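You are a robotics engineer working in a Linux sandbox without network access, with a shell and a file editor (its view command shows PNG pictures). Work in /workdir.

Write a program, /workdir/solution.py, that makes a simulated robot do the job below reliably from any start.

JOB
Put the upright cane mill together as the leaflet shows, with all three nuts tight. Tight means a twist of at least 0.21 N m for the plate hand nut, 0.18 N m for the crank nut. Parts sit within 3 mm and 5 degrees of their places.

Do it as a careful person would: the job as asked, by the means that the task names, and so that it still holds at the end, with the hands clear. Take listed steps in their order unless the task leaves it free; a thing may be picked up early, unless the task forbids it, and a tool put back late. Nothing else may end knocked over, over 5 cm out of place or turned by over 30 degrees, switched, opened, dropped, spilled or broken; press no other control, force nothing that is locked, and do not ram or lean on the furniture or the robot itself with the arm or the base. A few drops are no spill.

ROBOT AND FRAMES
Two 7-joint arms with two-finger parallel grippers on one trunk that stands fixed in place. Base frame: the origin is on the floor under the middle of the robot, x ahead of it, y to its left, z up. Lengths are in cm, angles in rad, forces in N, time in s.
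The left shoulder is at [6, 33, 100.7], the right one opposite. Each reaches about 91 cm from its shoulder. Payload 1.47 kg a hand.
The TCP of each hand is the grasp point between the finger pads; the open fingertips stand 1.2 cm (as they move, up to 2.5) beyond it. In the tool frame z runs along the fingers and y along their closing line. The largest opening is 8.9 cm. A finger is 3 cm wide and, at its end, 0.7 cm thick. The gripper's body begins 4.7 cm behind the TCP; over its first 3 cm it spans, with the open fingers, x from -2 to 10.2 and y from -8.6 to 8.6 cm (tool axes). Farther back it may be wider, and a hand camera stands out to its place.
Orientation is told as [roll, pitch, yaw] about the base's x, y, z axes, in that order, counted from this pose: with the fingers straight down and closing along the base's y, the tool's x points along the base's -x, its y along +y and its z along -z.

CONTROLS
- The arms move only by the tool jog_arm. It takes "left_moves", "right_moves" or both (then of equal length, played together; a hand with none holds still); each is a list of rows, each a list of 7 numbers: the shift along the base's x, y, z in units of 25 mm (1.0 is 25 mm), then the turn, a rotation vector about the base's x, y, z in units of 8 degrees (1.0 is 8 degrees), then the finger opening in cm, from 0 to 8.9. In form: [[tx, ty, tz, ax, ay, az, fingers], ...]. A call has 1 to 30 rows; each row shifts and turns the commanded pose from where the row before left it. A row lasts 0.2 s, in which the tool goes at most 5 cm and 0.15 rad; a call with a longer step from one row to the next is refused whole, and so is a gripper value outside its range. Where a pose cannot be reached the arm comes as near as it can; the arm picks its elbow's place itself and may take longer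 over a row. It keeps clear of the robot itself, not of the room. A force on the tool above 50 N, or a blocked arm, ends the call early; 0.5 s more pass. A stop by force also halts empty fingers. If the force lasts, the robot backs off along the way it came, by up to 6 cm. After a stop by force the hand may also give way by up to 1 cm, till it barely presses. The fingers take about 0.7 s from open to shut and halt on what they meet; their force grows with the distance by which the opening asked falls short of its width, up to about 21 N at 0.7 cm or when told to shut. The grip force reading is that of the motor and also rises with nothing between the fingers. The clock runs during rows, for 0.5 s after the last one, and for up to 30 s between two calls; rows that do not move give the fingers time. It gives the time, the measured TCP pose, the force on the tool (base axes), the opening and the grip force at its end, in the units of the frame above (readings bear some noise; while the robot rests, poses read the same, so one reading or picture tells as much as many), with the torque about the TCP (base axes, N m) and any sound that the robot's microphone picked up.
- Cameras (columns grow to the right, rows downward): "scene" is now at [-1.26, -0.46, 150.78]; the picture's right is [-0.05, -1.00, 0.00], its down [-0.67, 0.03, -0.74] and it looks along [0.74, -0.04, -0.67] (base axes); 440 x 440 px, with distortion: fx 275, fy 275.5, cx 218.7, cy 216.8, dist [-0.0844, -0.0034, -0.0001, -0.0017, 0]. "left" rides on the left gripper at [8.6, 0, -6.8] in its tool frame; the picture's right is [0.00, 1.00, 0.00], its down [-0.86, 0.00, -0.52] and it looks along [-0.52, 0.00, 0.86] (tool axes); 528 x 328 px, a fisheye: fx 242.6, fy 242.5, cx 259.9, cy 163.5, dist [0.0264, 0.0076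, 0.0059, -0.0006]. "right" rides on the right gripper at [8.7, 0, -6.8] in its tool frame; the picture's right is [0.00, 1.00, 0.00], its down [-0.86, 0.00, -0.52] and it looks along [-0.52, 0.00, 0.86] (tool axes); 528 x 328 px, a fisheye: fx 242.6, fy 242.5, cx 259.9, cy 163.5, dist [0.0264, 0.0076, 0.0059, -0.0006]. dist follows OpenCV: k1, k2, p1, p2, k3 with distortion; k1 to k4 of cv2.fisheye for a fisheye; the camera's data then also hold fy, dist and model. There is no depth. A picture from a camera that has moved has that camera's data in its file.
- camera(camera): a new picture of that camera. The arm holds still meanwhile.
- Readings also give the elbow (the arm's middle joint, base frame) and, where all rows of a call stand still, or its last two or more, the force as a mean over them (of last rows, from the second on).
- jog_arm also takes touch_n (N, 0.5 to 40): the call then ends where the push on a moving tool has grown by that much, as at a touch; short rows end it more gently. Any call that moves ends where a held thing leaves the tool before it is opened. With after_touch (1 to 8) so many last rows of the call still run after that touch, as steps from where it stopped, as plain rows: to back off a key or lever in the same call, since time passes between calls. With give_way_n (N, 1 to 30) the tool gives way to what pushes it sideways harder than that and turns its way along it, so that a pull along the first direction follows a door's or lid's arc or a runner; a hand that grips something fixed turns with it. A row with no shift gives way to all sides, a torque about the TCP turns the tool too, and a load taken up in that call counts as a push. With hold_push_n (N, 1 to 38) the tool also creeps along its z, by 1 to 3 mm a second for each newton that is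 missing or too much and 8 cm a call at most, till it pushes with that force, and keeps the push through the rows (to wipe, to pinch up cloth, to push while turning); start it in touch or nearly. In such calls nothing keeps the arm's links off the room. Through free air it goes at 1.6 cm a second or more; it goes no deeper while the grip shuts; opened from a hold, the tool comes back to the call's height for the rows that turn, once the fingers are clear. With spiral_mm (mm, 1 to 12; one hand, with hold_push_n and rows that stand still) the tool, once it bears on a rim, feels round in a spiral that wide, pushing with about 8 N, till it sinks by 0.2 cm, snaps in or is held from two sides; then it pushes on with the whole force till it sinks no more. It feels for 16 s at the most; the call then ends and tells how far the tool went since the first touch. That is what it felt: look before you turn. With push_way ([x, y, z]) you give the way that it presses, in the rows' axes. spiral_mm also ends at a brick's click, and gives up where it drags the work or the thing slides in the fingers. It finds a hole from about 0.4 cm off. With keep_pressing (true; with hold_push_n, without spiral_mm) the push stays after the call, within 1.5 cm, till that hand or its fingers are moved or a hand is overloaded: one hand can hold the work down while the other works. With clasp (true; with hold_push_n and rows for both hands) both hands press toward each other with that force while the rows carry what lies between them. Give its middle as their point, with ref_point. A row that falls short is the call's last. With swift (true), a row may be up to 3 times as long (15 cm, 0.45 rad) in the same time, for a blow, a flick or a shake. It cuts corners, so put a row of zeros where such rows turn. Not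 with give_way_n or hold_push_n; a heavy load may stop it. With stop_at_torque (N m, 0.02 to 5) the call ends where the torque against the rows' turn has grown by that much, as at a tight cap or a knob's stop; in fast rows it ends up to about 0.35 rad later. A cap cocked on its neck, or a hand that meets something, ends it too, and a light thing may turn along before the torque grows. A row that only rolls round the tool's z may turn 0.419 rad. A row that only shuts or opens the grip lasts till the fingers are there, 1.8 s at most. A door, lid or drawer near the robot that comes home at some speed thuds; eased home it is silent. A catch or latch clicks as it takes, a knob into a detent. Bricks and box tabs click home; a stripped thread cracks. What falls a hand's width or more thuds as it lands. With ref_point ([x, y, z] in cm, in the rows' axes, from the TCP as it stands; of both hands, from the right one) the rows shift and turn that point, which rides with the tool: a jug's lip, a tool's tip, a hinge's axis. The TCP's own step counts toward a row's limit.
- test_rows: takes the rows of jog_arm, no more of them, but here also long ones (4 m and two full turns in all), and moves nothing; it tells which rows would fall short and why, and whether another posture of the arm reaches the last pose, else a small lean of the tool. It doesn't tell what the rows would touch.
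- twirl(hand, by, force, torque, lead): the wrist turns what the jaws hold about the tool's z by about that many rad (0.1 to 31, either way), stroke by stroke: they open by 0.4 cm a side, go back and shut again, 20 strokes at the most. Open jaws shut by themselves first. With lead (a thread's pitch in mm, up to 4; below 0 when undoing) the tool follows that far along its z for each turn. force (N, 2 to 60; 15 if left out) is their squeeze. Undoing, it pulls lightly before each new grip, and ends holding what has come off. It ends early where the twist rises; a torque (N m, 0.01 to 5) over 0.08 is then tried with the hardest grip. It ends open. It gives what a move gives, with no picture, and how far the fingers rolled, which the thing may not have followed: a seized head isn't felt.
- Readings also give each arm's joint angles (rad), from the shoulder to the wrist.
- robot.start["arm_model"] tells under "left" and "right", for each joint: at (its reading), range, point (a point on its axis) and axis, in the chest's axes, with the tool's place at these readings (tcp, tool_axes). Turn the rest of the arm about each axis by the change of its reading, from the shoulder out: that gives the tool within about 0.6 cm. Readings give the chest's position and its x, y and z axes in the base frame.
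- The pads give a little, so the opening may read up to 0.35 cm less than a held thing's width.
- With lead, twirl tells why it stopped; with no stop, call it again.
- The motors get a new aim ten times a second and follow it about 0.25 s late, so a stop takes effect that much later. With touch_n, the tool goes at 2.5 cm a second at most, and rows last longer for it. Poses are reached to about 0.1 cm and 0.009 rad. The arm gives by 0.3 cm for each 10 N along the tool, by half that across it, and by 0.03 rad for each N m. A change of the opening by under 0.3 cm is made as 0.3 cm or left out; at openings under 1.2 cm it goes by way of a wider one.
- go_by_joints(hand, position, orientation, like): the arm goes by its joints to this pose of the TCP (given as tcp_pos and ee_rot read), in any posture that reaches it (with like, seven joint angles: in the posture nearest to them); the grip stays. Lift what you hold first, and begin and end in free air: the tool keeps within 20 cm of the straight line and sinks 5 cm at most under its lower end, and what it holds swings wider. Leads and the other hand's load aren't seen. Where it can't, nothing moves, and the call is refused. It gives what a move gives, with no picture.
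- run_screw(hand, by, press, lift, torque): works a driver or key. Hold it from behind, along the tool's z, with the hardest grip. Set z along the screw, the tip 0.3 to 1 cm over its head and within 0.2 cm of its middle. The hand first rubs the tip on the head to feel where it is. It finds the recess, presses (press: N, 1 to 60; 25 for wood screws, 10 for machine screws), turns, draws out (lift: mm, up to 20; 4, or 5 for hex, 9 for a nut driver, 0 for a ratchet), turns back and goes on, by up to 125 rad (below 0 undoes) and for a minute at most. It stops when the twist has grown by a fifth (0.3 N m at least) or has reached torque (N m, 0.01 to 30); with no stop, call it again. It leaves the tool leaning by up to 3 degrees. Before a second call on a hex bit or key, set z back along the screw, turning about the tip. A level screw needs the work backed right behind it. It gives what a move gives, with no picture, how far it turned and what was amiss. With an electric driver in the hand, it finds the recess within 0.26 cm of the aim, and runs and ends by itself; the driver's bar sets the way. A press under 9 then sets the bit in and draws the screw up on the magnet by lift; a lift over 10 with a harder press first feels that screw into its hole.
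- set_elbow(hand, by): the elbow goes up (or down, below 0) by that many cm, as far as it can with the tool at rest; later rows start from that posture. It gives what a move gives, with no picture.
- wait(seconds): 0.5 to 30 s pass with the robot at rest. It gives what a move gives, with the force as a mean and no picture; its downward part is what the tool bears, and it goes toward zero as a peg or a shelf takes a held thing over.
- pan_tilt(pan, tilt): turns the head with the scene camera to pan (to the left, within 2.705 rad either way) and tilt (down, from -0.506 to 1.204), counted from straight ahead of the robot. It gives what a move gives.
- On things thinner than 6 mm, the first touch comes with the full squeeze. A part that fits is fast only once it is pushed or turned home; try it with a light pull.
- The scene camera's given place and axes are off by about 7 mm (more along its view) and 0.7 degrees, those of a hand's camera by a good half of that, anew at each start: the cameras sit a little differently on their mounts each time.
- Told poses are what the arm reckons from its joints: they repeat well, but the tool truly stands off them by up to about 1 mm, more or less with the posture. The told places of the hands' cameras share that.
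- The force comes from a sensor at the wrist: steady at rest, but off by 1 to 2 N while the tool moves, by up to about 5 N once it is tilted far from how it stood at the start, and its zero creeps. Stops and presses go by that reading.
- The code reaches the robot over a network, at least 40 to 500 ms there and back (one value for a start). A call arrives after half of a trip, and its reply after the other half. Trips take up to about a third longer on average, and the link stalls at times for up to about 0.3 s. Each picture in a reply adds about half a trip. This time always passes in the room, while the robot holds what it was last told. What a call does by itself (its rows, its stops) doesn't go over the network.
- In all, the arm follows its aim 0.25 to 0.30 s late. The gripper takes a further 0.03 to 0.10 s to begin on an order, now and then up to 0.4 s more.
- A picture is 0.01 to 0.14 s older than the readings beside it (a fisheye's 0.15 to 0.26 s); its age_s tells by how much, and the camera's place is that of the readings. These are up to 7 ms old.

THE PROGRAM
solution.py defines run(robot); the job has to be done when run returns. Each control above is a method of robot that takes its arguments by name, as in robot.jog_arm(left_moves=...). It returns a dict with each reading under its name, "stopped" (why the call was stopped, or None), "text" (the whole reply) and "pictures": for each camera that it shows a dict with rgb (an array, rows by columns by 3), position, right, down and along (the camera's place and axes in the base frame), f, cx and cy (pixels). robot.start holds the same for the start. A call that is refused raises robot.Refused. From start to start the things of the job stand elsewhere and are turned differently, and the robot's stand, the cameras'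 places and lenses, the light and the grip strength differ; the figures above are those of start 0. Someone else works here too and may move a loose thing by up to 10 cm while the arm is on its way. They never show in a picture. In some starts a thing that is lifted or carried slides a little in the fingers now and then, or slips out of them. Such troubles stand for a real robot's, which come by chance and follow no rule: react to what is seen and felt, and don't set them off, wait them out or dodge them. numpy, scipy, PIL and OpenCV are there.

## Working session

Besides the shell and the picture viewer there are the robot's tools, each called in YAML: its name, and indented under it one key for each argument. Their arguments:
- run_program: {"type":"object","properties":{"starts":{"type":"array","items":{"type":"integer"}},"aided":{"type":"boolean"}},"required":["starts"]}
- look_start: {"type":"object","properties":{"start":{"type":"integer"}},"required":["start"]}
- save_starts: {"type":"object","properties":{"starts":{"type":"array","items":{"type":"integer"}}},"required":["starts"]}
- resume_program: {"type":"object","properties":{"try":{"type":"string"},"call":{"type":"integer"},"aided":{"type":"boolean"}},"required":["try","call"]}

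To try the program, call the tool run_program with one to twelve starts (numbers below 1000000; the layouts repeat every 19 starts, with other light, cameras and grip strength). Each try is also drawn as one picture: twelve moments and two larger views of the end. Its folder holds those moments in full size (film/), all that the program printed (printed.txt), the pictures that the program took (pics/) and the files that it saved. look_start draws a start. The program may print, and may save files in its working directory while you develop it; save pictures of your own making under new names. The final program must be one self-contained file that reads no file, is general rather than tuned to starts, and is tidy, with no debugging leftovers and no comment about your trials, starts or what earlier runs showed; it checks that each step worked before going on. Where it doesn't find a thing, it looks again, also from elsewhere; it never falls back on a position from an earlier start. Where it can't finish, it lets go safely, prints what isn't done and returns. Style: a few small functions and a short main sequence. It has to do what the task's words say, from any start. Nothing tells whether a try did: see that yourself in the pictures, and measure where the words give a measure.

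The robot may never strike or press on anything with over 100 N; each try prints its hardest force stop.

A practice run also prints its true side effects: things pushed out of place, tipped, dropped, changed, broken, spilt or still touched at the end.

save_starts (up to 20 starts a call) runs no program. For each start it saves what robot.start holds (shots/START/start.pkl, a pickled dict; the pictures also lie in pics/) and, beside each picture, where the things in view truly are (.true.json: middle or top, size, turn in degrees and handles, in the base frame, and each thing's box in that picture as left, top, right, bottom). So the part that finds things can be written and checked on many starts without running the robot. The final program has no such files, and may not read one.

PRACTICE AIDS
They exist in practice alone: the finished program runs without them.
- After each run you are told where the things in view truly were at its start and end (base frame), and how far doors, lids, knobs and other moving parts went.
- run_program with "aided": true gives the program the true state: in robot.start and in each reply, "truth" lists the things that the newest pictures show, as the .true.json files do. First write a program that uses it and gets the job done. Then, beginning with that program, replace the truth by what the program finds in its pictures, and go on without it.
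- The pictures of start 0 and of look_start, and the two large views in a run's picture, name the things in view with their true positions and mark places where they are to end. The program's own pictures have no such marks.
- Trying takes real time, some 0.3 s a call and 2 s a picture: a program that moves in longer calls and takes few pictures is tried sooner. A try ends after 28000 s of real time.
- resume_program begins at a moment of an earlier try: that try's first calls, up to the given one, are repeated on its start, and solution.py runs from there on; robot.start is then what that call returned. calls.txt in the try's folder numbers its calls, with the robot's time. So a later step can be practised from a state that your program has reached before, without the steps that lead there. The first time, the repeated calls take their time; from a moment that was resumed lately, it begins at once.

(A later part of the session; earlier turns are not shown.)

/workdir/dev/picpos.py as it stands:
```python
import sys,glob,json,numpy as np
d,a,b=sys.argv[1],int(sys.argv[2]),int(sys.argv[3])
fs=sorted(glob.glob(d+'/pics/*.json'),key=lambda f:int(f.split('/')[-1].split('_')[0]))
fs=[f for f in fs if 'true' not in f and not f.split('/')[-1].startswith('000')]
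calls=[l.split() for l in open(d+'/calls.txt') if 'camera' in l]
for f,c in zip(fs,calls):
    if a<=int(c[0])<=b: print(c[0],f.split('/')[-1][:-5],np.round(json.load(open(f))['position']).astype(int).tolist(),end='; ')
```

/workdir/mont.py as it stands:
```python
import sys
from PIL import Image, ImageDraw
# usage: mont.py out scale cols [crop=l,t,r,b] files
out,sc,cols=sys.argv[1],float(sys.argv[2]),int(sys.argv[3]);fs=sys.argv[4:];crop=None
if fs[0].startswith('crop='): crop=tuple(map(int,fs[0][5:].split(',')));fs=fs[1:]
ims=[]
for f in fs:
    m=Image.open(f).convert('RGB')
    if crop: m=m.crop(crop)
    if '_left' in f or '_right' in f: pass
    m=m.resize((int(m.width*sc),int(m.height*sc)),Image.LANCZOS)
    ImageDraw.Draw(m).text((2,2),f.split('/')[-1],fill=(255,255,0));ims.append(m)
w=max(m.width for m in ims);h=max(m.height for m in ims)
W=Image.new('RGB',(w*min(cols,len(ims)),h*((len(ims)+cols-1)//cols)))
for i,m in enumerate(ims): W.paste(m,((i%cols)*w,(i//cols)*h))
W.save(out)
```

run_program:
  starts: [84,85,86,87,88,89,90,91,92,93,94,95]

```text
start 84: the program ran to its end; ended at 2232 s after 1021 calls; force stops 0; side effects: none; picture: runs/047_start84/film.png
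truly, at the start (base frame, cm): brass bush middle [54.6, -16.4, 75.1], turned -106.0 degrees; brass bush middle [53.3, -26.9, 75.1], turned -58.0 degrees; brass bush middle [52.7, -35.0, 75.1], turned -82.0 degrees; brass bush middle [64.3, -21.7, 75.1], turned -85.0 degrees; brass bush middle [65.7, -28.6, 75.1], turned -91.0 degrees; brass bush middle [58.1, -36.6, 75.1], turned -60.0 degrees; driving roller middle [71.0, 37.5, 81.7], turned -90.0 degrees; side roller middle [71.0, 29.0, 79.9], turned -90.0 degrees; side roller middle [71.0, 20.5, 79.9], turned -90.0 degrees; cane guide middle [71.1, 14.2, 78.6], turned -90.0 degrees; spacer sleeve middle [63.9, -37.5, 78.0], turned -92.0 degrees; spacer sleeve middle [64.8, -46.1, 78.0], turned -102.0 degrees; mill top plate middle [61.0, 25.1, 75.5], turned -80.0 degrees; mill crank middle [76.6, -27.5, 76.7], turned -82.0 degrees; plate hand nut middle [70.4, -19.6, 74.9], turned -108.0 degrees; plate hand nut middle [59.1, -27.3, 74.9], turned -56.0 degrees
truly, at the end (base frame, cm): brass bush middle [67.3, -6.8, 86.3], turned -26.0 degrees; brass bush middle [67.4, 0.9, 86.3], turned 3.0 degrees; brass bush middle [70.6, -3.0, 86.3], turned -90.0 degrees; driving roller middle [70.6, -3.0, 83.8], turned -96.0 degrees; side roller middle [67.3, -6.7, 82.0], turned -105.0 degrees; side roller middle [67.4, 0.9, 82.0], turned -100.0 degrees; cane guide middle [66.8, -3.0, 79.7], turned -90.0 degrees; spacer sleeve middle [70.0, 4.8, 81.4], turned -77.0 degrees; spacer sleeve middle [70.0, -10.7, 81.4], turned -82.0 degrees; mill top plate middle [68.9, -3.0, 86.9], turned -90.0 degrees; mill crank middle [74.5, -2.9, 91.5], turned 0.0 degrees; plate hand nut middle [70.0, -10.8, 87.3], turned -90.0 degrees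; plate hand nut middle [70.0, 4.8, 87.3], turned -8.0 degrees; crank nut middle [70.6, -3.0, 90.8], turned 174.0 degrees
Trying anew to fit the bush: the bush is no longer where it was
The mill is put together and its three nuts are tight.

start 85: the program ran to its end; ended at 2375 s after 1069 calls; force stops 0; side effects: none; picture: runs/047_start85/film.png
truly, at the start (base frame, cm): brass bush middle [56.4, -13.5, 75.1], turned -115.0 degrees; brass bush middle [54.1, -21.0, 75.1], turned -113.0 degrees; brass bush middle [53.4, -28.7, 75.1], turned -84.0 degrees; brass bush middle [64.8, -23.3, 75.1], turned -99.0 degrees; brass bush middle [62.6, -29.3, 75.1], turned -89.0 degrees; brass bush middle [56.7, -34.1, 75.1], turned -96.0 degrees; driving roller middle [71.0, 37.5, 81.7], turned -90.0 degrees; side roller middle [71.0, 29.0, 79.9], turned -90.0 degrees; side roller middle [71.0, 20.5, 79.9], turned -90.0 degrees; cane guide middle [71.1, 14.2, 78.6], turned -90.0 degrees; spacer sleeve middle [68.1, -44.5, 78.0], turned -127.0 degrees; spacer sleeve middle [63.7, -35.7, 78.0], turned -84.0 degrees; mill top plate middle [56.1, 19.6, 75.5], turned -91.0 degrees; mill crank middle [76.7, -26.6, 76.7], turned -92.0 degrees; plate hand nut middle [62.3, -17.5, 74.9], turned -121.0 degrees; plate hand nut middle [71.8, -20.0, 74.9], turned -120.0 degrees
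truly, at the end (base frame, cm): brass bush middle [67.5, 0.9, 86.3], turned 90.0 degrees; brass bush middle [67.3, -6.8, 86.3], turned -37.0 degrees; brass bush middle [70.7, -3.0, 86.3], turned -91.0 degrees; driving roller middle [70.7, -3.0, 83.8], turned -96.0 degrees; side roller middle [67.3, -6.8, 82.0], turned -107.0 degrees; side roller middle [67.5, 0.9, 82.0], turned -99.0 degrees; cane guide middle [66.7, -3.0, 79.7], turned -90.0 degrees; spacer sleeve middle [70.0, -10.8, 81.4], turned -104.0 degrees; spacer sleeve middle [70.0, 4.8, 81.4], turned -60.0 degrees; mill top plate middle [69.0, -2.9, 86.9], turned -90.0 degrees; mill crank middle [74.5, -3.0, 91.5], turned 1.0 degrees; plate hand nut middle [70.0, -10.8, 87.3], turned -88.0 degrees; plate hand nut middle [70.0, 4.8, 87.3], turned -97.0 degrees; crank nut middle [70.7, -3.0, 90.8], turned 135.0 degrees
Trying anew to fit the bush: stopped in row 6 (right hand): the held thing left the tool; the commanded pose is now the measured one
The mill is put together and its three nuts are tight.

start 86: the program ran to its end; ended at 3818 s after 1923 calls; force stops 0; side effects: cm bush3 on the floor; picture: runs/047_start86/film.png
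truly, at the start (base frame, cm): brass bush middle [56.9, -20.2, 75.1], turned -61.0 degrees; brass bush middle [52.0, -24.2, 75.1], turned -93.0 degrees; brass bush middle [55.4, -33.7, 75.1], turned -88.0 degrees; brass bush middle [62.3, -19.8, 75.1], turned -89.0 degrees; brass bush middle [63.6, -25.6, 75.1], turned -105.0 degrees; brass bush middle [75.0, -37.3, 75.1], turned -59.0 degrees; driving roller middle [71.0, 37.5, 81.7], turned -90.0 degrees; side roller middle [71.0, 29.0, 79.9], turned -90.0 degrees; side roller middle [71.0, 20.5, 79.9], turned -90.0 degrees; cane guide middle [71.1, 14.2, 78.6], turned -90.0 degrees; spacer sleeve middle [68.0, -45.7, 78.0], turned -70.0 degrees; spacer sleeve middle [60.8, -38.4, 78.0], turned -65.0 degrees; mill top plate middle [58.1, 26.1, 75.5], turned -101.0 degrees; mill crank middle [83.0, -26.4, 76.7], turned -80.0 degrees; plate hand nut middle [59.4, -11.4, 74.9], turned -86.0 degrees; plate hand nut middle [70.4, -24.1, 74.9], turned -114.0 degrees
truly, at the end (base frame, cm): brass bush middle [70.6, -3.0, 86.3], turned -37.0 degrees; brass bush middle [67.4, -6.8, 86.3], turned -3.0 degrees; driving roller middle [70.6, -3.0, 83.8], turned -90.0 degrees; side roller middle [67.4, -6.8, 82.0], turned -106.0 degrees; side roller middle [67.5, 0.8, 82.0], turned 30.0 degrees; cane guide middle [66.8, -3.0, 79.7], turned -90.0 degrees; spacer sleeve middle [70.0, -10.8, 81.4], turned -43.0 degrees; spacer sleeve middle [70.0, 4.8, 81.4], turned -60.0 degrees; mill top plate middle [69.0, -3.1, 86.9], turned -90.0 degrees; mill crank middle [83.0, -26.4, 76.7], turned -80.0 degrees; plate hand nut middle [59.4, -11.4, 74.9], turned -86.0 degrees; plate hand nut middle [70.4, -24.1, 74.9], turned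 -114.0 degrees; crank nut middle [66.2, -37.1, 74.9], turned -61.0 degrees
Trying anew to fit the bush: the bush is no longer where it was
Trying anew to fit the roller: stopped in row 6 (left hand): the held thing left the tool; the commanded pose is now the measured one
Trying anew to fit the bush: stopped in row 4 (right hand): the held thing left the tool; the commanded pose is now the measured one
Trying anew to fit the bush: no bush is to be seen
Trying anew to fit the bush: no bush is to be seen
Trying anew to fit the bush: no bush is to be seen
Trying anew to fit the bush: no bush is to be seen
Trying anew to fit the bush: no bush is to be seen
Trying anew to fit the bush: no bush is to be seen
Trying anew to fit the bush: no bush is to be seen
Trying anew to fit the bush: no bush is to be seen
Trying anew to fit the bush: no bush is to be seen
Trying anew to fit the bush: no bush is to be seen
Trying anew to fit the bush: no bush is to be seen
Trying anew to fit the bush: no bush is to be seen
Stopped: cannot fit the bush. Not done: fit the bush, fit the plate hand nut, tighten the plate hand nut, fit the plate hand nut, tighten the plate hand nut, fit the crank, turn aside the crank, fit the crank nut, tighten the crank nut, turn back the crank

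start 87: the program ran to its end; ended at 2179 s after 1049 calls; force stops 0; side effects: none; picture: runs/047_start87/film.png
truly, at the start (base frame, cm): brass bush middle [60.9, -17.6, 75.1], turned -67.0 degrees; brass bush middle [55.4, -23.2, 75.1], turned -120.0 degrees; brass bush middle [55.3, -36.0, 75.1], turned -100.0 degrees; brass bush middle [60.2, -22.4, 75.1], turned -84.0 degrees; brass bush middle [55.8, -30.7, 75.1], turned -114.0 degrees; brass bush middle [61.2, -35.7, 75.1], turned -112.0 degrees; driving roller middle [71.0, 37.5, 81.7], turned -90.0 degrees; side roller middle [71.0, 29.0, 79.9], turned -90.0 degrees; side roller middle [71.0, 20.5, 79.9], turned -90.0 degrees; cane guide middle [71.1, 14.2, 78.6], turned -90.0 degrees; spacer sleeve middle [53.4, -42.5, 78.0], turned -83.0 degrees; spacer sleeve middle [72.3, -37.5, 78.0], turned -70.0 degrees; mill top plate middle [57.0, 20.3, 75.5], turned -84.0 degrees; mill crank middle [82.4, -16.7, 76.7], turned -65.0 degrees; plate hand nut middle [66.8, -21.5, 74.9], turned -69.0 degrees; plate hand nut middle [74.0, -31.7, 74.9], turned -96.0 degrees
truly, at the end (base frame, cm): brass bush middle [67.5, 0.9, 86.3], turned 11.0 degrees; brass bush middle [70.7, -3.0, 86.3], turned -90.0 degrees; brass bush middle [67.3, -6.7, 86.3], turned 83.0 degrees; driving roller middle [70.7, -3.0, 83.8], turned -95.0 degrees; side roller middle [67.3, -6.8, 82.0], turned -108.0 degrees; side roller middle [67.5, 0.9, 82.0], turned -100.0 degrees; cane guide middle [66.7, -3.0, 79.7], turned -90.0 degrees; spacer sleeve middle [70.0, -10.8, 81.4], turned -59.0 degrees; spacer sleeve middle [70.0, 4.9, 81.4], turned -41.0 degrees; mill top plate middle [69.0, -3.0, 86.9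], turned -90.0 degrees; mill crank middle [74.5, -3.0, 91.5], turned 0.0 degrees; plate hand nut middle [70.0, -10.8, 87.3], turned -43.0 degrees; plate hand nut middle [70.0, 4.8, 87.3], turned -55.0 degrees; crank nut middle [70.7, -3.0, 90.8], turned -180.0 degrees
The mill is put together and its three nuts are tight.

start 88: the program ran to its end; ended at 2432 s after 1018 calls; force stops 0; side effects: none; picture: runs/047_start88/film.png
truly, at the start (base frame, cm): brass bush middle [60.3, -16.2, 75.1], turned -99.0 degrees; brass bush middle [52.7, -24.3, 75.1], turned -65.0 degrees; brass bush middle [54.9, -31.3, 75.1], turned -83.0 degrees; brass bush middle [58.3, -10.3, 75.1], turned -114.0 degrees; brass bush middle [67.2, -18.5, 75.1], turned -87.0 degrees; brass bush middle [59.7, -26.5, 75.1], turned -65.0 degrees; driving roller middle [71.0, 37.5, 81.7], turned -90.0 degrees; side roller middle [71.0, 29.0, 79.9], turned -90.0 degrees; side roller middle [71.0, 20.5, 79.9], turned -90.0 degrees; cane guide middle [71.1, 14.2, 78.6], turned -90.0 degrees; spacer sleeve middle [67.8, -45.2, 78.0], turned -118.0 degrees; spacer sleeve middle [61.6, -44.3, 78.0], turned -63.0 degrees; mill top plate middle [55.8, 16.2, 75.5], turned -98.0 degrees; mill crank middle [77.4, -16.8, 76.7], turned -91.0 degrees; plate hand nut middle [77.1, -26.3, 74.9], turned -90.0 degrees; plate hand nut middle [66.3, -32.4, 74.9], turned -127.0 degrees
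truly, at the end (base frame, cm): brass bush middle [67.5, 0.8, 86.3], turned -14.0 degrees; brass bush middle [67.3, -6.8, 86.3], turned 0.0 degrees; brass bush middle [70.6, -3.1, 86.3], turned -126.0 degrees; driving roller middle [70.6, -3.0, 83.8], turned -96.0 degrees; side roller middle [67.3, -6.8, 82.0], turned -79.0 degrees; side roller middle [67.5, 0.8, 82.0], turned -74.0 degrees; cane guide middle [66.7, -3.0, 79.7], turned -90.0 degrees; spacer sleeve middle [70.0, 4.8, 81.4], turned -85.0 degrees; spacer sleeve middle [70.0, -10.8, 81.4], turned -53.0 degrees; mill top plate middle [69.0, -3.1, 86.9], turned -90.0 degrees; mill crank middle [74.4, -3.0, 91.5], turned 1.0 degrees; plate hand nut middle [70.0, -10.8, 87.3], turned -93.0 degrees; plate hand nut middle [70.0, 4.8, 87.3], turned -78.0 degrees; crank nut middle [70.6, -3.0, 90.8], turned 160.0 degrees
The mill is put together and its three nuts are tight.

start 89: the program ran to its end; ended at 2297 s after 1080 calls; force stops 0; side effects: none; picture: runs/047_start89/film.png
truly, at the start (base frame, cm): brass bush middle [56.5, -19.2, 75.1], turned -92.0 degrees; brass bush middle [54.4, -30.5, 75.1], turned -82.0 degrees; brass bush middle [53.1, -37.0, 75.1], turned -79.0 degrees; brass bush middle [64.9, -22.0, 75.1], turned -106.0 degrees; brass bush middle [60.1, -27.4, 75.1], turned -75.0 degrees; brass bush middle [63.5, -34.7, 75.1], turned -90.0 degrees; driving roller middle [71.0, 37.5, 81.7], turned -90.0 degrees; side roller middle [71.0, 29.0, 79.9], turned -90.0 degrees; side roller middle [71.0, 20.5, 79.9], turned -90.0 degrees; cane guide middle [71.1, 14.2, 78.6], turned -90.0 degrees; spacer sleeve middle [68.1, -42.8, 78.0], turned -59.0 degrees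; spacer sleeve middle [60.3, -44.5, 78.0], turned -122.0 degrees; mill top plate middle [60.8, 25.0, 75.5], turned -98.0 degrees; mill crank middle [76.1, -25.6, 76.7], turned -98.0 degrees; plate hand nut middle [60.4, -13.0, 74.9], turned -94.0 degrees; plate hand nut middle [70.4, -21.2, 74.9], turned -102.0 degrees
truly, at the end (base frame, cm): brass bush middle [67.3, -6.7, 86.3], turned -7.0 degrees; brass bush middle [70.6, -3.0, 86.3], turned -93.0 degrees; brass bush middle [67.4, 0.9, 86.3], turned 11.0 degrees; driving roller middle [70.6, -3.0, 83.8], turned -96.0 degrees; side roller middle [67.3, -6.7, 82.0], turned -106.0 degrees; side roller middle [67.5, 0.9, 82.0], turned -100.0 degrees; cane guide middle [66.8, -3.0, 79.7], turned -90.0 degrees; spacer sleeve middle [69.9, 4.8, 81.4], turned -50.0 degrees; spacer sleeve middle [69.9, -10.8, 81.4], turned -91.0 degrees; mill top plate middle [68.9, -3.0, 86.9], turned -90.0 degrees; mill crank middle [74.5, -3.0, 91.5], turned 1.0 degrees; plate hand nut middle [70.0, -10.8, 87.3], turned -29.0 degrees; plate hand nut middle [70.0, 4.8, 87.3], turned -62.0 degrees; crank nut middle [70.7, -3.0, 90.9], turned 140.0 degrees
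Trying anew to fit the top plate: stopped in row 12 (left hand): the held thing left the tool; the commanded pose is now the measured one
Trying anew to fit the bush: stopped in row 7 (right hand): the held thing left the tool; the commanded pose is now the measured one
The mill is put together and its three nuts are tight.

start 90: the program ran to its end; ended at 2361 s after 1111 calls; force stops 0; side effects: none; picture: runs/047_start90/film.png
truly, at the start (base frame, cm): brass bush middle [61.6, -18.1, 75.1], turned -106.0 degrees; brass bush middle [56.3, -27.2, 75.1], turned -101.0 degrees; brass bush middle [58.2, -33.5, 75.1], turned -80.0 degrees; brass bush middle [53.2, -14.2, 75.1], turned -99.0 degrees; brass bush middle [61.0, -24.4, 75.1], turned -90.0 degrees; brass bush middle [63.7, -32.9, 75.1], turned -93.0 degrees; driving roller middle [71.0, 37.5, 81.7], turned -90.0 degrees; side roller middle [71.0, 29.0, 79.9], turned -90.0 degrees; side roller middle [71.0, 20.5, 79.9], turned -90.0 degrees; cane guide middle [71.1, 14.2, 78.6], turned -90.0 degrees; spacer sleeve middle [60.1, -47.1, 78.0], turned -122.0 degrees; spacer sleeve middle [69.6, -45.3, 78.0], turned -125.0 degrees; mill top plate middle [57.4, 25.8, 75.5], turned -92.0 degrees; mill crank middle [83.3, -26.8, 76.7], turned -90.0 degrees; plate hand nut middle [58.8, -12.8, 74.9], turned -101.0 degrees; plate hand nut middle [76.9, -26.3, 74.9], turned -105.0 degrees
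truly, at the end (base frame, cm): brass bush middle [70.6, -3.0, 86.3], turned -69.0 degrees; brass bush middle [67.5, 0.9, 86.3], turned -155.0 degrees; brass bush middle [67.3, -6.8, 86.3], turned -27.0 degrees; driving roller middle [70.7, -3.0, 83.8], turned -96.0 degrees; side roller middle [67.3, -6.7, 82.0], turned -107.0 degrees; side roller middle [67.5, 0.9, 82.0], turned -100.0 degrees; cane guide middle [66.8, -3.0, 79.7], turned -90.0 degrees; spacer sleeve middle [70.0, -10.9, 81.4], turned -93.0 degrees; spacer sleeve middle [70.0, 4.7, 81.4], turned -98.0 degrees; mill top plate middle [68.9, -3.0, 86.9], turned -91.0 degrees; mill crank middle [74.5, -3.0, 91.5], turned 0.0 degrees; plate hand nut middle [70.0, -10.8, 87.3], turned -30.0 degrees; plate hand nut middle [70.0, 4.8, 87.3], turned -60.0 degrees; crank nut middle [70.7, -3.1, 90.8], turned 125.0 degrees
Trying anew to fit the bush: no bush is to be seen
The mill is put together and its three nuts are tight.

start 91: the program ran to its end; ended at 2077 s after 1005 calls; force stops 0; side effects: none; picture: runs/047_start91/film.png
truly, at the start (base frame, cm): brass bush middle [52.8, -12.7, 75.1], turned -90.0 degrees; brass bush middle [57.4, -22.8, 75.1], turned -80.0 degrees; brass bush middle [53.3, -33.2, 75.1], turned -111.0 degrees; brass bush middle [60.6, -13.5, 75.1], turned -72.0 degrees; brass bush middle [62.5, -21.8, 75.1], turned -65.0 degrees; brass bush middle [62.2, -35.3, 75.1], turned -54.0 degrees; driving roller middle [71.0, 37.5, 81.7], turned -90.0 degrees; side roller middle [71.0, 29.0, 79.9], turned -90.0 degrees; side roller middle [71.0, 20.5, 79.9], turned -90.0 degrees; cane guide middle [71.1, 14.2, 78.6], turned -90.0 degrees; spacer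 sleeve middle [52.4, -44.3, 78.0], turned -84.0 degrees; spacer sleeve middle [70.1, -40.9, 78.0], turned -121.0 degrees; mill top plate middle [59.3, 21.5, 75.5], turned -110.0 degrees; mill crank middle [80.3, -29.2, 76.7], turned -71.0 degrees; plate hand nut middle [70.8, -19.0, 74.9], turned -91.0 degrees; plate hand nut middle [71.6, -29.9, 74.9], turned -118.0 degrees
truly, at the end (base frame, cm): brass bush middle [67.3, -6.8, 86.3], turned -4.0 degrees; brass bush middle [67.5, 0.9, 86.3], turned 19.0 degrees; brass bush middle [70.6, -3.0, 86.3], turned -51.0 degrees; driving roller middle [70.6, -3.0, 83.8], turned -96.0 degrees; side roller middle [67.3, -6.8, 82.0], turned -105.0 degrees; side roller middle [67.5, 0.9, 82.0], turned -99.0 degrees; cane guide middle [66.8, -3.0, 79.7], turned -90.0 degrees; spacer sleeve middle [70.0, -10.8, 81.4], turned -59.0 degrees; spacer sleeve middle [70.1, 4.8, 81.4], turned -98.0 degrees; mill top plate middle [69.0, -3.0, 86.9], turned -90.0 degrees; mill crank middle [74.4, -3.0, 91.5], turned 0.0 degrees; plate hand nut middle [70.0, -10.8, 87.3], turned -92.0 degrees; plate hand nut middle [70.0, 4.8, 87.3], turned -74.0 degrees; crank nut middle [70.6, -3.0, 90.8], turned 110.0 degrees
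The mill is put together and its three nuts are tight.

start 92: the program ran to its end; ended at 2978 s after 1423 calls; force stops 0; side effects: none; picture: runs/047_start92/film.png
truly, at the start (base frame, cm): brass bush middle [61.7, -16.2, 75.1], turned -63.0 degrees; brass bush middle [57.6, -28.4, 75.1], turned -69.0 degrees; brass bush middle [54.9, -35.5, 75.1], turned -96.0 degrees; brass bush middle [53.5, -21.1, 75.1], turned -117.0 degrees; brass bush middle [63.4, -23.9, 75.1], turned -109.0 degrees; brass bush middle [64.4, -30.8, 75.1], turned -109.0 degrees; driving roller middle [71.0, 37.5, 81.7], turned -90.0 degrees; side roller middle [71.0, 29.0, 79.9], turned -90.0 degrees; side roller middle [71.0, 20.5, 79.9], turned -90.0 degrees; cane guide middle [71.1, 14.2, 78.6], turned -90.0 degrees; spacer sleeve middle [69.1, -38.2, 78.0], turned -124.0 degrees; spacer sleeve middle [72.8, -45.3, 78.0], turned -119.0 degrees; mill top plate middle [58.2, 26.8, 75.5], turned -70.0 degrees; mill crank middle [85.5, -25.3, 76.7], turned -104.0 degrees; plate hand nut middle [71.8, -20.7, 74.9], turned -57.0 degrees; plate hand nut middle [76.1, -30.7, 74.9], turned -91.0 degrees
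truly, at the end (base frame, cm): brass bush middle [67.4, 0.9, 86.3], turned -72.0 degrees; brass bush middle [67.3, -6.8, 86.3], turned -140.0 degrees; brass bush middle [70.7, -3.1, 86.3], turned -90.0 degrees; driving roller middle [70.7, -3.1, 83.8], turned -96.0 degrees; side roller middle [67.3, -6.8, 82.0], turned -107.0 degrees; side roller middle [67.5, 0.9, 82.0], turned -100.0 degrees; cane guide middle [66.8, -3.0, 79.7], turned -90.0 degrees; spacer sleeve middle [70.0, 4.7, 81.4], turned -94.0 degrees; spacer sleeve middle [70.0, -10.8, 81.4], turned -108.0 degrees; mill top plate middle [68.9, -3.0, 86.9], turned -90.0 degrees; mill crank middle [74.5, -3.1, 91.5], turned 0.0 degrees; plate hand nut middle [70.0, -10.8, 87.3], turned -28.0 degrees; plate hand nut middle [70.0, 4.8, 87.3], turned -45.0 degrees; crank nut middle [70.7, -3.1, 90.8], turned -89.0 degrees
Trying anew to fit the bush: stopped in row 4 (right hand): the held thing left the tool; the commanded pose is now the measured one
Trying anew to fit the spacer sleeve: stopped in row 11 (right hand): the held thing left the tool; the commanded pose is now the measured one
Trying anew to fit the spacer sleeve: stopped in row 5 (right hand): the held thing left the tool; the commanded pose is now the measured one
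Trying anew to fit the bush: the bush is no longer where it was
Trying anew to fit the crank: stopped in row 6 (right hand): the held thing left the tool; the commanded pose is now the measured one
The mill is put together and its three nuts are tight.

start 93: the program ran to its end; ended at 2029 s after 1003 calls; force stops 0; side effects: none; picture: runs/047_start93/film.png
truly, at the start (base frame, cm): brass bush middle [53.0, -24.3, 75.1], turned -78.0 degrees; brass bush middle [58.1, -22.7, 75.1], turned -73.0 degrees; brass bush middle [53.3, -35.3, 75.1], turned -111.0 degrees; brass bush middle [57.9, -9.7, 75.1], turned -113.0 degrees; brass bush middle [60.3, -29.5, 75.1], turned -111.0 degrees; brass bush middle [60.5, -34.1, 75.1], turned -87.0 degrees; driving roller middle [71.0, 37.5, 81.7], turned -90.0 degrees; side roller middle [71.0, 29.0, 79.9], turned -90.0 degrees; side roller middle [71.0, 20.5, 79.9], turned -90.0 degrees; cane guide middle [71.1, 14.2, 78.6], turned -90.0 degrees; spacer sleeve middle [58.9, -45.2, 78.0], turned -97.0 degrees; spacer sleeve middle [58.0, -39.0, 78.0], turned -52.0 degrees; mill top plate middle [58.1, 24.4, 75.5], turned -108.0 degrees; mill crank middle [75.9, -23.1, 76.7], turned -81.0 degrees; plate hand nut middle [67.3, -21.0, 74.9], turned -111.0 degrees; plate hand nut middle [70.2, -26.8, 74.9], turned -91.0 degrees
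truly, at the end (base frame, cm): brass bush middle [70.6, -3.1, 86.3], turned -55.0 degrees; brass bush middle [67.3, -6.8, 86.3], turned 41.0 degrees; brass bush middle [67.5, 0.9, 86.3], turned -8.0 degrees; driving roller middle [70.6, -3.1, 83.8], turned -96.0 degrees; side roller middle [67.3, -6.8, 82.0], turned -106.0 degrees; side roller middle [67.5, 0.9, 82.0], turned -101.0 degrees; cane guide middle [66.8, -3.0, 79.7], turned -90.0 degrees; spacer sleeve middle [70.0, -10.8, 81.4], turned -80.0 degrees; spacer sleeve middle [70.0, 4.8, 81.4], turned -37.0 degrees; mill top plate middle [68.9, -3.0, 86.9], turned -91.0 degrees; mill crank middle [74.4, -3.0, 91.5], turned 1.0 degrees; plate hand nut middle [70.0, -10.8, 87.3], turned -70.0 degrees; plate hand nut middle [70.0, 4.8, 87.3], turned -71.0 degrees; crank nut middle [70.6, -3.1, 90.8], turned 141.0 degrees
The mill is put together and its three nuts are tight.

start 94: the program ran to its end; ended at 2389 s after 1051 calls; force stops 0; side effects: cm king on the floor; picture: runs/047_start94/film.png
truly, at the start (base frame, cm): brass bush middle [59.3, -16.7, 75.1], turned -70.0 degrees; brass bush middle [52.6, -22.6, 75.1], turned -106.0 degrees; brass bush middle [57.6, -31.9, 75.1], turned -71.0 degrees; brass bush middle [54.4, -15.1, 75.1], turned -110.0 degrees; brass bush middle [74.7, -23.4, 75.1], turned -69.0 degrees; brass bush middle [64.3, -31.5, 75.1], turned -126.0 degrees; driving roller middle [71.0, 37.5, 81.7], turned -90.0 degrees; side roller middle [71.0, 29.0, 79.9], turned -90.0 degrees; side roller middle [71.0, 20.5, 79.9], turned -90.0 degrees; cane guide middle [71.1, 14.2, 78.6], turned -90.0 degrees; spacer sleeve middle [60.5, -36.5, 78.0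], turned -84.0 degrees; spacer sleeve middle [52.7, -42.4, 78.0], turned -128.0 degrees; mill top plate middle [60.8, 23.3, 75.5], turned -96.0 degrees; mill crank middle [78.3, -14.8, 76.7], turned -94.0 degrees; plate hand nut middle [66.8, -24.6, 74.9], turned -70.0 degrees; plate hand nut middle [76.3, -29.5, 74.9], turned -110.0 degrees
truly, at the end (base frame, cm): brass bush middle [59.3, -16.7, 75.1], turned -70.0 degrees; brass bush middle [70.6, -2.9, 77.3], turned -107.0 degrees; brass bush middle [67.4, 0.9, 77.3], turned -36.0 degrees; brass bush middle [54.5, -16.0, 75.1], turned -109.0 degrees; brass bush middle [67.5, -6.8, 77.3], turned -89.0 degrees; brass bush middle [64.3, -31.5, 75.1], turned -126.0 degrees; side roller middle [71.0, 29.0, 79.9], turned -90.0 degrees; side roller middle [71.0, 20.5, 79.9], turned -90.0 degrees; cane guide middle [66.8, -3.0, 79.7], turned -90.0 degrees; spacer sleeve middle [60.5, -36.5, 78.0], turned -84.0 degrees; spacer sleeve middle [52.7, -42.4, 78.0], turned -128.0 degrees; mill top plate middle [60.8, 23.3, 75.5], turned -96.0 degrees; mill crank middle [78.3, -14.8, 76.7], turned -94.0 degrees; plate hand nut middle [66.8, -24.6, 74.9], turned -70.0 degrees; plate hand nut middle [76.3, -29.5, 74.9], turned -110.0 degrees; crank nut middle [68.8, -37.2, 74.9], turned -84.0 degrees
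Trying anew to fit the roller: stopped in row 5 (left hand): the held thing left the tool; the commanded pose is now the measured one
Trying anew to fit the roller: the roller that comes next is not to be seen
Trying anew to fit the roller: the roller that comes next is not to be seen
Trying anew to fit the roller: the roller that comes next is not to be seen
Trying anew to fit the roller: the roller that comes next is not to be seen
Trying anew to fit the roller: the roller that comes next is not to be seen
Trying anew to fit the roller: the roller that comes next is not to be seen
Trying anew to fit the roller: the roller that comes next is not to be seen
Trying anew to fit the roller: the roller that comes next is not to be seen
Trying anew to fit the roller: the roller that comes next is not to be seen
Trying anew to fit the roller: the roller that comes next is not to be seen
Trying anew to fit the roller: the roller that comes next is not to be seen
Stopped: cannot fit the roller. Not done: fit the roller, fit the roller, fit the roller, fit the spacer sleeve, fit the spacer sleeve, fit the top plate, fit the bush, fit the bush, fit the bush, fit the plate hand nut, tighten the plate hand nut, fit the plate hand nut, tighten the plate hand nut, fit the crank, turn aside the crank, fit the crank nut, tighten the crank nut, turn back the crank

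start 95: the program ran to its end; ended at 2315 s after 988 calls; force stops 0; side effects: none; picture: runs/047_start95/film.png
truly, at the start (base frame, cm): brass bush middle [52.9, -11.2, 75.1], turned -80.0 degrees; brass bush middle [52.3, -24.3, 75.1], turned -90.0 degrees; brass bush middle [53.7, -32.9, 75.1], turned -89.0 degrees; brass bush middle [70.2, -18.2, 75.1], turned -93.0 degrees; brass bush middle [61.0, -20.8, 75.1], turned -92.0 degrees; brass bush middle [64.7, -31.9, 75.1], turned -90.0 degrees; driving roller middle [71.0, 37.5, 81.7], turned -90.0 degrees; side roller middle [71.0, 29.0, 79.9], turned -90.0 degrees; side roller middle [71.0, 20.5, 79.9], turned -90.0 degrees; cane guide middle [71.1, 14.2, 78.6], turned -90.0 degrees; spacer sleeve middle [66.0, -46.6, 78.0], turned -72.0 degrees; spacer sleeve middle [72.2, -33.9, 78.0], turned -100.0 degrees; mill top plate middle [60.7, 27.4, 75.5], turned -92.0 degrees; mill crank middle [77.0, -21.6, 76.7], turned -121.0 degrees; plate hand nut middle [58.1, -14.2, 74.9], turned -68.0 degrees; plate hand nut middle [67.5, -25.1, 74.9], turned -121.0 degrees
truly, at the end (base frame, cm): brass bush middle [67.5, 0.9, 86.3], turned 1.0 degrees; brass bush middle [70.6, -3.0, 86.3], turned -91.0 degrees; brass bush middle [67.3, -6.7, 86.3], turned -69.0 degrees; driving roller middle [70.6, -3.1, 83.8], turned -95.0 degrees; side roller middle [67.3, -6.7, 82.0], turned -106.0 degrees; side roller middle [67.5, 0.9, 82.0], turned -101.0 degrees; cane guide middle [66.8, -3.0, 79.7], turned -90.0 degrees; spacer sleeve middle [70.0, -10.9, 81.4], turned -40.0 degrees; spacer sleeve middle [70.1, 4.8, 81.4], turned -86.0 degrees; mill top plate middle [68.9, -3.0, 86.9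], turned -90.0 degrees; mill crank middle [74.4, -3.0, 91.5], turned 1.0 degrees; plate hand nut middle [70.0, -10.8, 87.3], turned -24.0 degrees; plate hand nut middle [70.0, 4.8, 87.3], turned -68.0 degrees; crank nut middle [70.6, -3.1, 90.8], turned 109.0 degrees
The mill is put together and its three nuts are tight.
```

```bash
cd /workdir; head -5 runs/047_start94/calls.txt; grep -n "left the tool" runs/047_start94/calls.txt | head; sed -n '150,185p' runs/047_start94/calls.txt | cut -c1-150; cat drops.py
```

```text
1 3.3 s go_by_joints
2 6.8 s go_by_joints
3 10.0 s go_by_joints
4 10.4 s camera
5 13.1 s go_by_joints
150 302.4 s jog_arm
151 304.8 s jog_arm
152 306.9 s jog_arm
153 309.4 s jog_arm
154 310.9 s jog_arm
155 312.9 s jog_arm
156 313.2 s camera
157 314.9 s jog_arm
158 318.5 s jog_arm
159 337.6 s jog_arm
160 339.1 s jog_arm
161 340.7 s jog_arm
162 342.3 s jog_arm
163 344.8 s jog_arm
164 346.8 s go_by_joints
165 348.2 s jog_arm
166 348.5 s camera
167 351.1 s go_by_joints
168 353.4 s jog_arm
169 353.7 s camera
170 357.7 s go_by_joints
171 359.2 s jog_arm
172 359.5 s camera
173 362.9 s go_by_joints
174 364.8 s jog_arm
175 365.1 s camera
176 365.6 s camera
177 367.8 s jog_arm
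178 370.1 s jog_arm
179 371.9 s jog_arm
180 373.8 s jog_arm
181 376.3 s jog_arm
182 378.1 s jog_arm
183 380.2 s jog_arm
184 382.2 s jog_arm
185 383.9 s jog_arm
import sys,re,glob
for d in sys.argv[1:]:
    L=open(d+'/log.txt').read().split('\n');tg=0;g=''
    for i,l in enumerate(L):
        if l.startswith('grasp'):
            g=l[6:18];tg=float(re.search(r' t([\d.]+)',L[i-1]).group(1));p0=re.search(r'\[(.*?)\]',L[i-1]).group(1)
        if 'left the tool' in l and l.startswith('  #'):
            t=float(re.search(r' t([\d.]+)',l).group(1));prev=[x for x in L[:i] if ' t' in x and x.startswith('  #')][-1]
            print(d[-2:],l.split()[0],g,'dt%.1f'%(t-tg),'from',p0,'| prev',re.search(r'\[(.*?)\]',prev).group(1),'| at',re.search(r'\[(.*?)\]',l).group(1),re.findall(r'sound.*',l))
            for m in L[i:i+25]:
                if m.startswith('STEP'): break
                if m.startswith('TRUTH') and g[:4] in m: print('      ',m[6:])
```

```bash
cd /workdir && sed -n '184,192p' runs/047_start94/calls.txt; python3 dev/picpos.py runs/047_start94 170 240; echo; python3 drops.py runs/036_* runs/033_* runs/027_* runs/025_* 2>/dev/null | grep -v "^   " | cut -c1-150
```

```text
184 382.2 s jog_arm
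185 383.9 s jog_arm
186 388.0 s jog_arm
187 389.9 s jog_arm
188 391.5 s jog_arm
189 393.0 s jog_arm
190 394.2 s go_by_joints
191 396.2 s jog_arm
192 396.6 s camera
172 208_left [68, 25, 110]; 175 211_left [71, 37, 103]; 176 212_left [71, 37, 103]; 192 229_left [63, -3, 110]; 195 233_left [76, 1, 110]; 198 236_left [71, -3, 110]; 201 239_left [55, 18, 110]; 204 242_left [68, 25, 110]; 207 246_left [54, -1, 110]; 210 249_left [49, 30, 110]; 213 252_left [74, 11, 110]; 216 255_left [74, 38, 110]; 219 259_left [61, 44, 110]; 222 262_left [71, -3, 110]; 225 265_left [58, -14, 110]; 228 269_left [56, 18, 110]; 231 272_left [68, 25, 110]; 234 275_left [71, 29, 103]; 235 276_left [71, 29, 103]; 
62 #335 top plate [5 dt1.9 from 54.88 21.08 78.1 | prev 54.88 21.08 78.1 | at 54.92 21.07 81.69 []
62 #463 bush [ 62.69 dt8.9 from 62.27 -22.96 77.95 | prev 57.51 -7.28 81.49 | at 57.49 -7.27 93.39 []
65 #437 bush [ 54.53 dt7.5 from 54.08 -16.45 78.01 | prev 57.19 -16.42 84.54 | at 57.25 -8.0 84.47 []
65 #819 crank [ 57.7 dt1.8 from 59.69 -23.92 76.96 | prev 59.69 -23.92 76.96 | at 59.67 -23.95 80.51 []
66 #93 bush [ 53.23 dt2.1 from 52.81 -28.47 78.03 | prev 52.81 -28.47 78.03 | at 52.84 -28.38 81.61 []
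66 #258 roller [70.9 dt4.1 from 70.17 37.47 85.92 | prev 70.12 37.42 89.09 | at 56.7 37.49 89.15 []
67 #65 bush [ 51.98 dt2.0 from 51.61 -24.35 78.09 | prev 51.61 -24.35 78.09 | at 51.59 -24.38 81.62 []
67 #372 spacer sleev dt7.0 from 60.01 -38.49 82.52 | prev 56.83 -38.51 85.98 | at 56.83 -9.15 86.06 []
69 #366 bush [ 67.22 dt10.1 from 66.86 -18.78 78.07 | prev 57.11 -3.04 84.57 | at 57.15 -3.12 91.0 []
70 #279 spacer sleev dt11.5 from 67.26 -42.67 82.57 | prev 56.85 4.55 92.0 | at 56.8 4.51 98.47 []
70 #850 crank [ 75.6 dt4.8 from 74.38 -29.2 79.51 | prev 64.4 -23.91 83.9 | at 64.42 -23.95 83.87 []
70 #949 crank nut [  dt9.9 from 76.59 -34.13 77.44 | prev 57.59 -3.72 80.93 | at 57.52 -3.74 94.21 []
70 #985 crank nut [5 dt1.7 from 56.82 -2.44 77.48 | prev 56.82 -2.44 77.48 | at 56.82 -2.45 80.55 []
29 #256 roller [70.9 dt6.3 from 70.19 20.48 85.85 | prev 56.75 20.46 88.98 | at 56.91 2.25 88.98 []
29 #625 bush [ 63.66 dt3.7 from 63.22 -25.73 77.92 | prev 63.24 -25.71 81.47 | at 57.34 -25.7 81.47 []
40 #149 bush [ 62.41 dt7.2 from 62.08 -25.79 78.26 | prev 57.31 -25.76 81.71 | at 57.18 0.91 81.8 []
40 #528 plate hand n dt3.5 from 70.21 -30.3 77.44 | prev 70.18 -30.3 80.91 | at 60.68 -30.32 80.91 []
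41 #384 bush [ 54.95 dt10.3 from 54.66 -22.43 78.01 | prev 57.39 -2.93 84.51 | at 57.4 -2.97 97.24 []
50 #359 spacer sleev dt11.6 from 60.75 -44.36 82.58 | prev 56.8 -11.13 98.59 | at 66.22 -11.05 98.59 []
55 #270 spacer sleev dt3.5 from 57.15 -39.01 82.56 | prev 57.16 -39.0 86.09 | at 56.67 -39.03 86.09 []
55 #521 bush [ 60.48 dt10.5 from 60.05 -33.95 78.11 | prev 57.51 0.36 93.59 | at 65.6 0.35 93.66 []
55 #630 bush [55.68  dt2.0 from 55.69 0.4 77.18 | prev 55.69 0.4 77.18 | at 55.68 0.4 81.46 []
55 #1011 bush [55.48  dt1.8 from 54.68 0.89 77.02 | prev 54.68 0.89 77.02 | at 54.61 0.94 80.07 []
55 #1082 bush [55.98  dt5.2 from 56.0 0.6 77.14 | prev 55.98 0.57 85.72 | at 55.81 0.7 85.73 []
55 #1135 bush [59.04  dt4.8 from 57.94 5.28 77.0 | prev 57.96 5.22 83.58 | at 57.27 3.93 83.51 []
57 #302 spacer sleev dt7.0 from 65.11 -46.59 82.57 | prev 56.72 -46.62 86.04 | at 56.85 -11.3 86.03 []
57 #485 plate hand n dt5.3 from 66.65 -25.05 77.31 | prev 56.77 -25.02 80.79 | at 56.76 -17.01 80.72 []
58 #152 cane guide [ dt4.1 from 70.39 14.15 82.61 | prev 70.4 14.17 86.54 | at 57.0 14.14 86.48 []
58 #386 spacer sleev dt11.5 from 51.62 -37.02 82.56 | prev 56.88 4.58 98.57 | at 66.97 4.49 98.42 []
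58 #553 top plate [6 dt9.1 from 58.36 25.11 78.19 | prev 54.06 -2.26 81.67 | at 54.13 -2.13 97.53 []
58 #636 bush [ 52.81 dt2.4 from 52.42 -30.83 78.12 | prev 52.42 -30.83 78.12 | at 52.34 -30.81 81.7 []
59 #67 bush [ 54.24 dt6.2 from 53.91 -29.67 78.02 | prev 57.23 -29.68 81.52 | at 57.13 -2.86 81.55 []
37 #441 plate hand n dt6.7 from 65.94 -24.55 77.32 | prev 56.79 -24.52 80.81 | at 56.98 -5.05 80.86 []
40 #149 bush [ 63.23 dt5.0 from 62.78 -31.33 78.22 | prev 57.11 -31.36 81.79 | at 57.15 -23.24 81.7 []
40 #369 spacer sleev dt7.4 from 56.65 -40.05 82.72 | prev 56.65 -40.09 86.19 | at 56.74 4.53 86.26 []
40 #486 spacer sleev dt6.2 from 62.44 -44.75 82.76 | prev 57.03 -44.78 86.32 | at 57.0 -44.8 92.34 []
40 #560 spacer sleev dt5.0 from 56.64 -45.23 82.77 | prev 56.72 -45.19 86.25 | at 56.75 -33.73 86.21 []
41 #67 bush [ 52.53 dt6.9 from 52.07 -32.36 78.07 | prev 57.24 -32.39 81.61 | at 57.15 -2.92 81.64 []
41 #322 spacer sleev dt3.0 from 72.3 -43.07 82.53 | prev 72.3 -43.07 82.53 | at 72.28 -43.09 90.88 []
41 #358 spacer sleev dt2.0 from 72.3 -43.05 82.49 | prev 72.3 -43.05 82.49 | at 72.31 -43.07 87.3 []
41 #432 spacer sleev dt5.4 from 55.33 -44.15 82.48 | prev 56.84 -44.13 85.95 | at 56.78 -31.61 85.95 []
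49 #464 bush [ 59.4  dt9.7 from 58.94 -45.4 77.96 | prev 57.52 0.54 81.46 | at 57.59 0.44 93.42 []
50 #273 spacer sleev dt2.1 from 66.9 -45.22 82.57 | prev 66.9 -45.22 82.57 | at 66.92 -45.25 86.88 []
29 #450 plate hand n dt1.7 from 69.76 -24.03 77.31 | prev 69.76 -24.03 77.31 | at 69.67 -24.03 80.81 []
35 #117 bush [ 54.89 dt6.0 from 54.47 -35.51 78.06 | prev 57.22 -35.48 81.62 | at 57.28 -15.79 81.65 []
37 #93 bush [ 54.39 dt7.6 from 53.97 -15.08 78.1 | prev 57.14 -6.79 81.64 | at 57.19 -6.81 83.59 []
37 #376 bush [ 52.62 dt5.8 from 52.39 -22.28 78.02 | prev 57.29 -22.34 81.46 | at 57.24 -12.22 81.46 []
37 #529 roller [70.9 dt12.1 from 70.15 37.49 85.94 | prev 56.78 -2.96 90.12 | at 56.75 -2.95 97.28 []
37 #636 roller [70.9 dt1.8 from 70.12 29.05 85.95 | prev 70.12 29.05 85.95 | at 70.08 29.04 89.11 []
37 #699 roller [70.9 dt9.3 from 70.13 29.05 85.95 | prev 56.8 29.07 90.15 | at 56.79 -1.5 90.18 []
40 #92 bush [ 59.73 dt5.2 from 59.34 -13.98 78.34 | prev 57.18 -14.01 81.93 | at 57.22 -6.79 81.9 []
41 #217 roller [71.0 dt8.8 from 70.19 28.99 85.92 | prev 56.85 29.02 90.15 | at 56.9 -2.97 90.13 []
41 #437 spacer sleev dt14.0 from 72.29 -43.12 82.44 | prev 56.95 4.58 98.5 | at 67.56 4.68 98.54 []
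41 #758 bush [ 74.85 dt7.2 from 74.52 -32.73 78.02 | prev 57.4 -32.75 81.51 | at 57.68 -8.57 81.57 []
41 #1181 crank nut [  dt1.9 from 62.52 -30.6 77.28 | prev 62.52 -30.6 77.28 | at 62.51 -30.65 80.82 []
41 #1230 crank nut [  dt2.0 from 62.3 -28.36 77.08 | prev 62.3 -28.36 77.08 | at 62.36 -28.34 81.41 []
```

```bash
cd /workdir && python3 dev/picpos.py runs/047_start86 440 700 | tr ';' '\n' | awk '{printf "%s;", $0}' | sed 's/_right//g' | cut -c1-2200; R=runs/047_start94/pics; python3 mont.py m.png 1 3 $R/208_left.png $R/229_left.png $R/233_left.png $R/239_left.png $R/249_left.png $R/259_left.png
```

```text
443 496 [63, 5, 110]; 446 499 [56, -24, 110]; 449 502 [69, -31, 110]; 452 505 [73, -46, 96]; 461 514 [75, -9, 108]; 471 525 [63, -11, 110]; 476 530_left [56, 18, 110]; 479 533_left [69, 25, 110]; 482 536_left [60, 26, 94]; 494 549_left [67, -8, 107]; 506 561_left [64, -3, 110]; 511 566 [56, -24, 110]; 514 570 [69, -31, 110]; 517 573 [69, -20, 89]; 531 587 [64, -3, 110]; 534 590 [76, -7, 110]; 537 593 [71, -3, 110]; 540 596 [56, -24, 110]; 543 599 [69, -31, 110]; 546 602 [54, -5, 110]; 549 606 [50, -36, 110]; 552 609 [75, -17, 110]; 555 612 [75, -44, 110]; 558 615 [62, -50, 110]; 561 618 [72, -3, 110]; 564 621 [58, 8, 110]; 567 625 [85, -42, 110]; 570 628 [86, -17, 110]; 573 631 [89, -27, 110]; 576 634 [60, -17, 110]; 579 637 [62, 8, 110]; 582 640 [64, -2, 110]; 585 643 [69, -12, 110]; 588 646 [70, 13, 110]; 591 649 [73, 3, 110]; 594 652 [56, -24, 110]; 597 656 [69, -31, 110]; 600 659 [58, -35, 89]; 610 669 [78, -3, 105]; 621 680 [64, -3, 110]; 624 683 [56, -24, 110]; 627 687 [69, -31, 110]; 630 690 [62, -34, 89]; 639 699 [69, 0, 102]; 649 709 [60, -7, 110]; 652 712 [56, -24, 110]; 655 715 [69, -31, 110]; 658 719 [54, -5, 110]; 661 722 [50, -36, 110]; 664 725 [75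, -17, 110]; 667 728 [75, -44, 110]; 670 731 [62, -50, 110]; 673 734 [72, -3, 110]; 676 737 [58, 8, 110]; 680 741 [60, 1, 110]; 683 744 [72, -3, 110]; 686 747 [67, 1, 110]; 689 750 [56, -24, 110]; 692 753 [69, -31, 110]; 695 756 [54, -5, 110]; 698 759 [50, -36, 110]; ;
```

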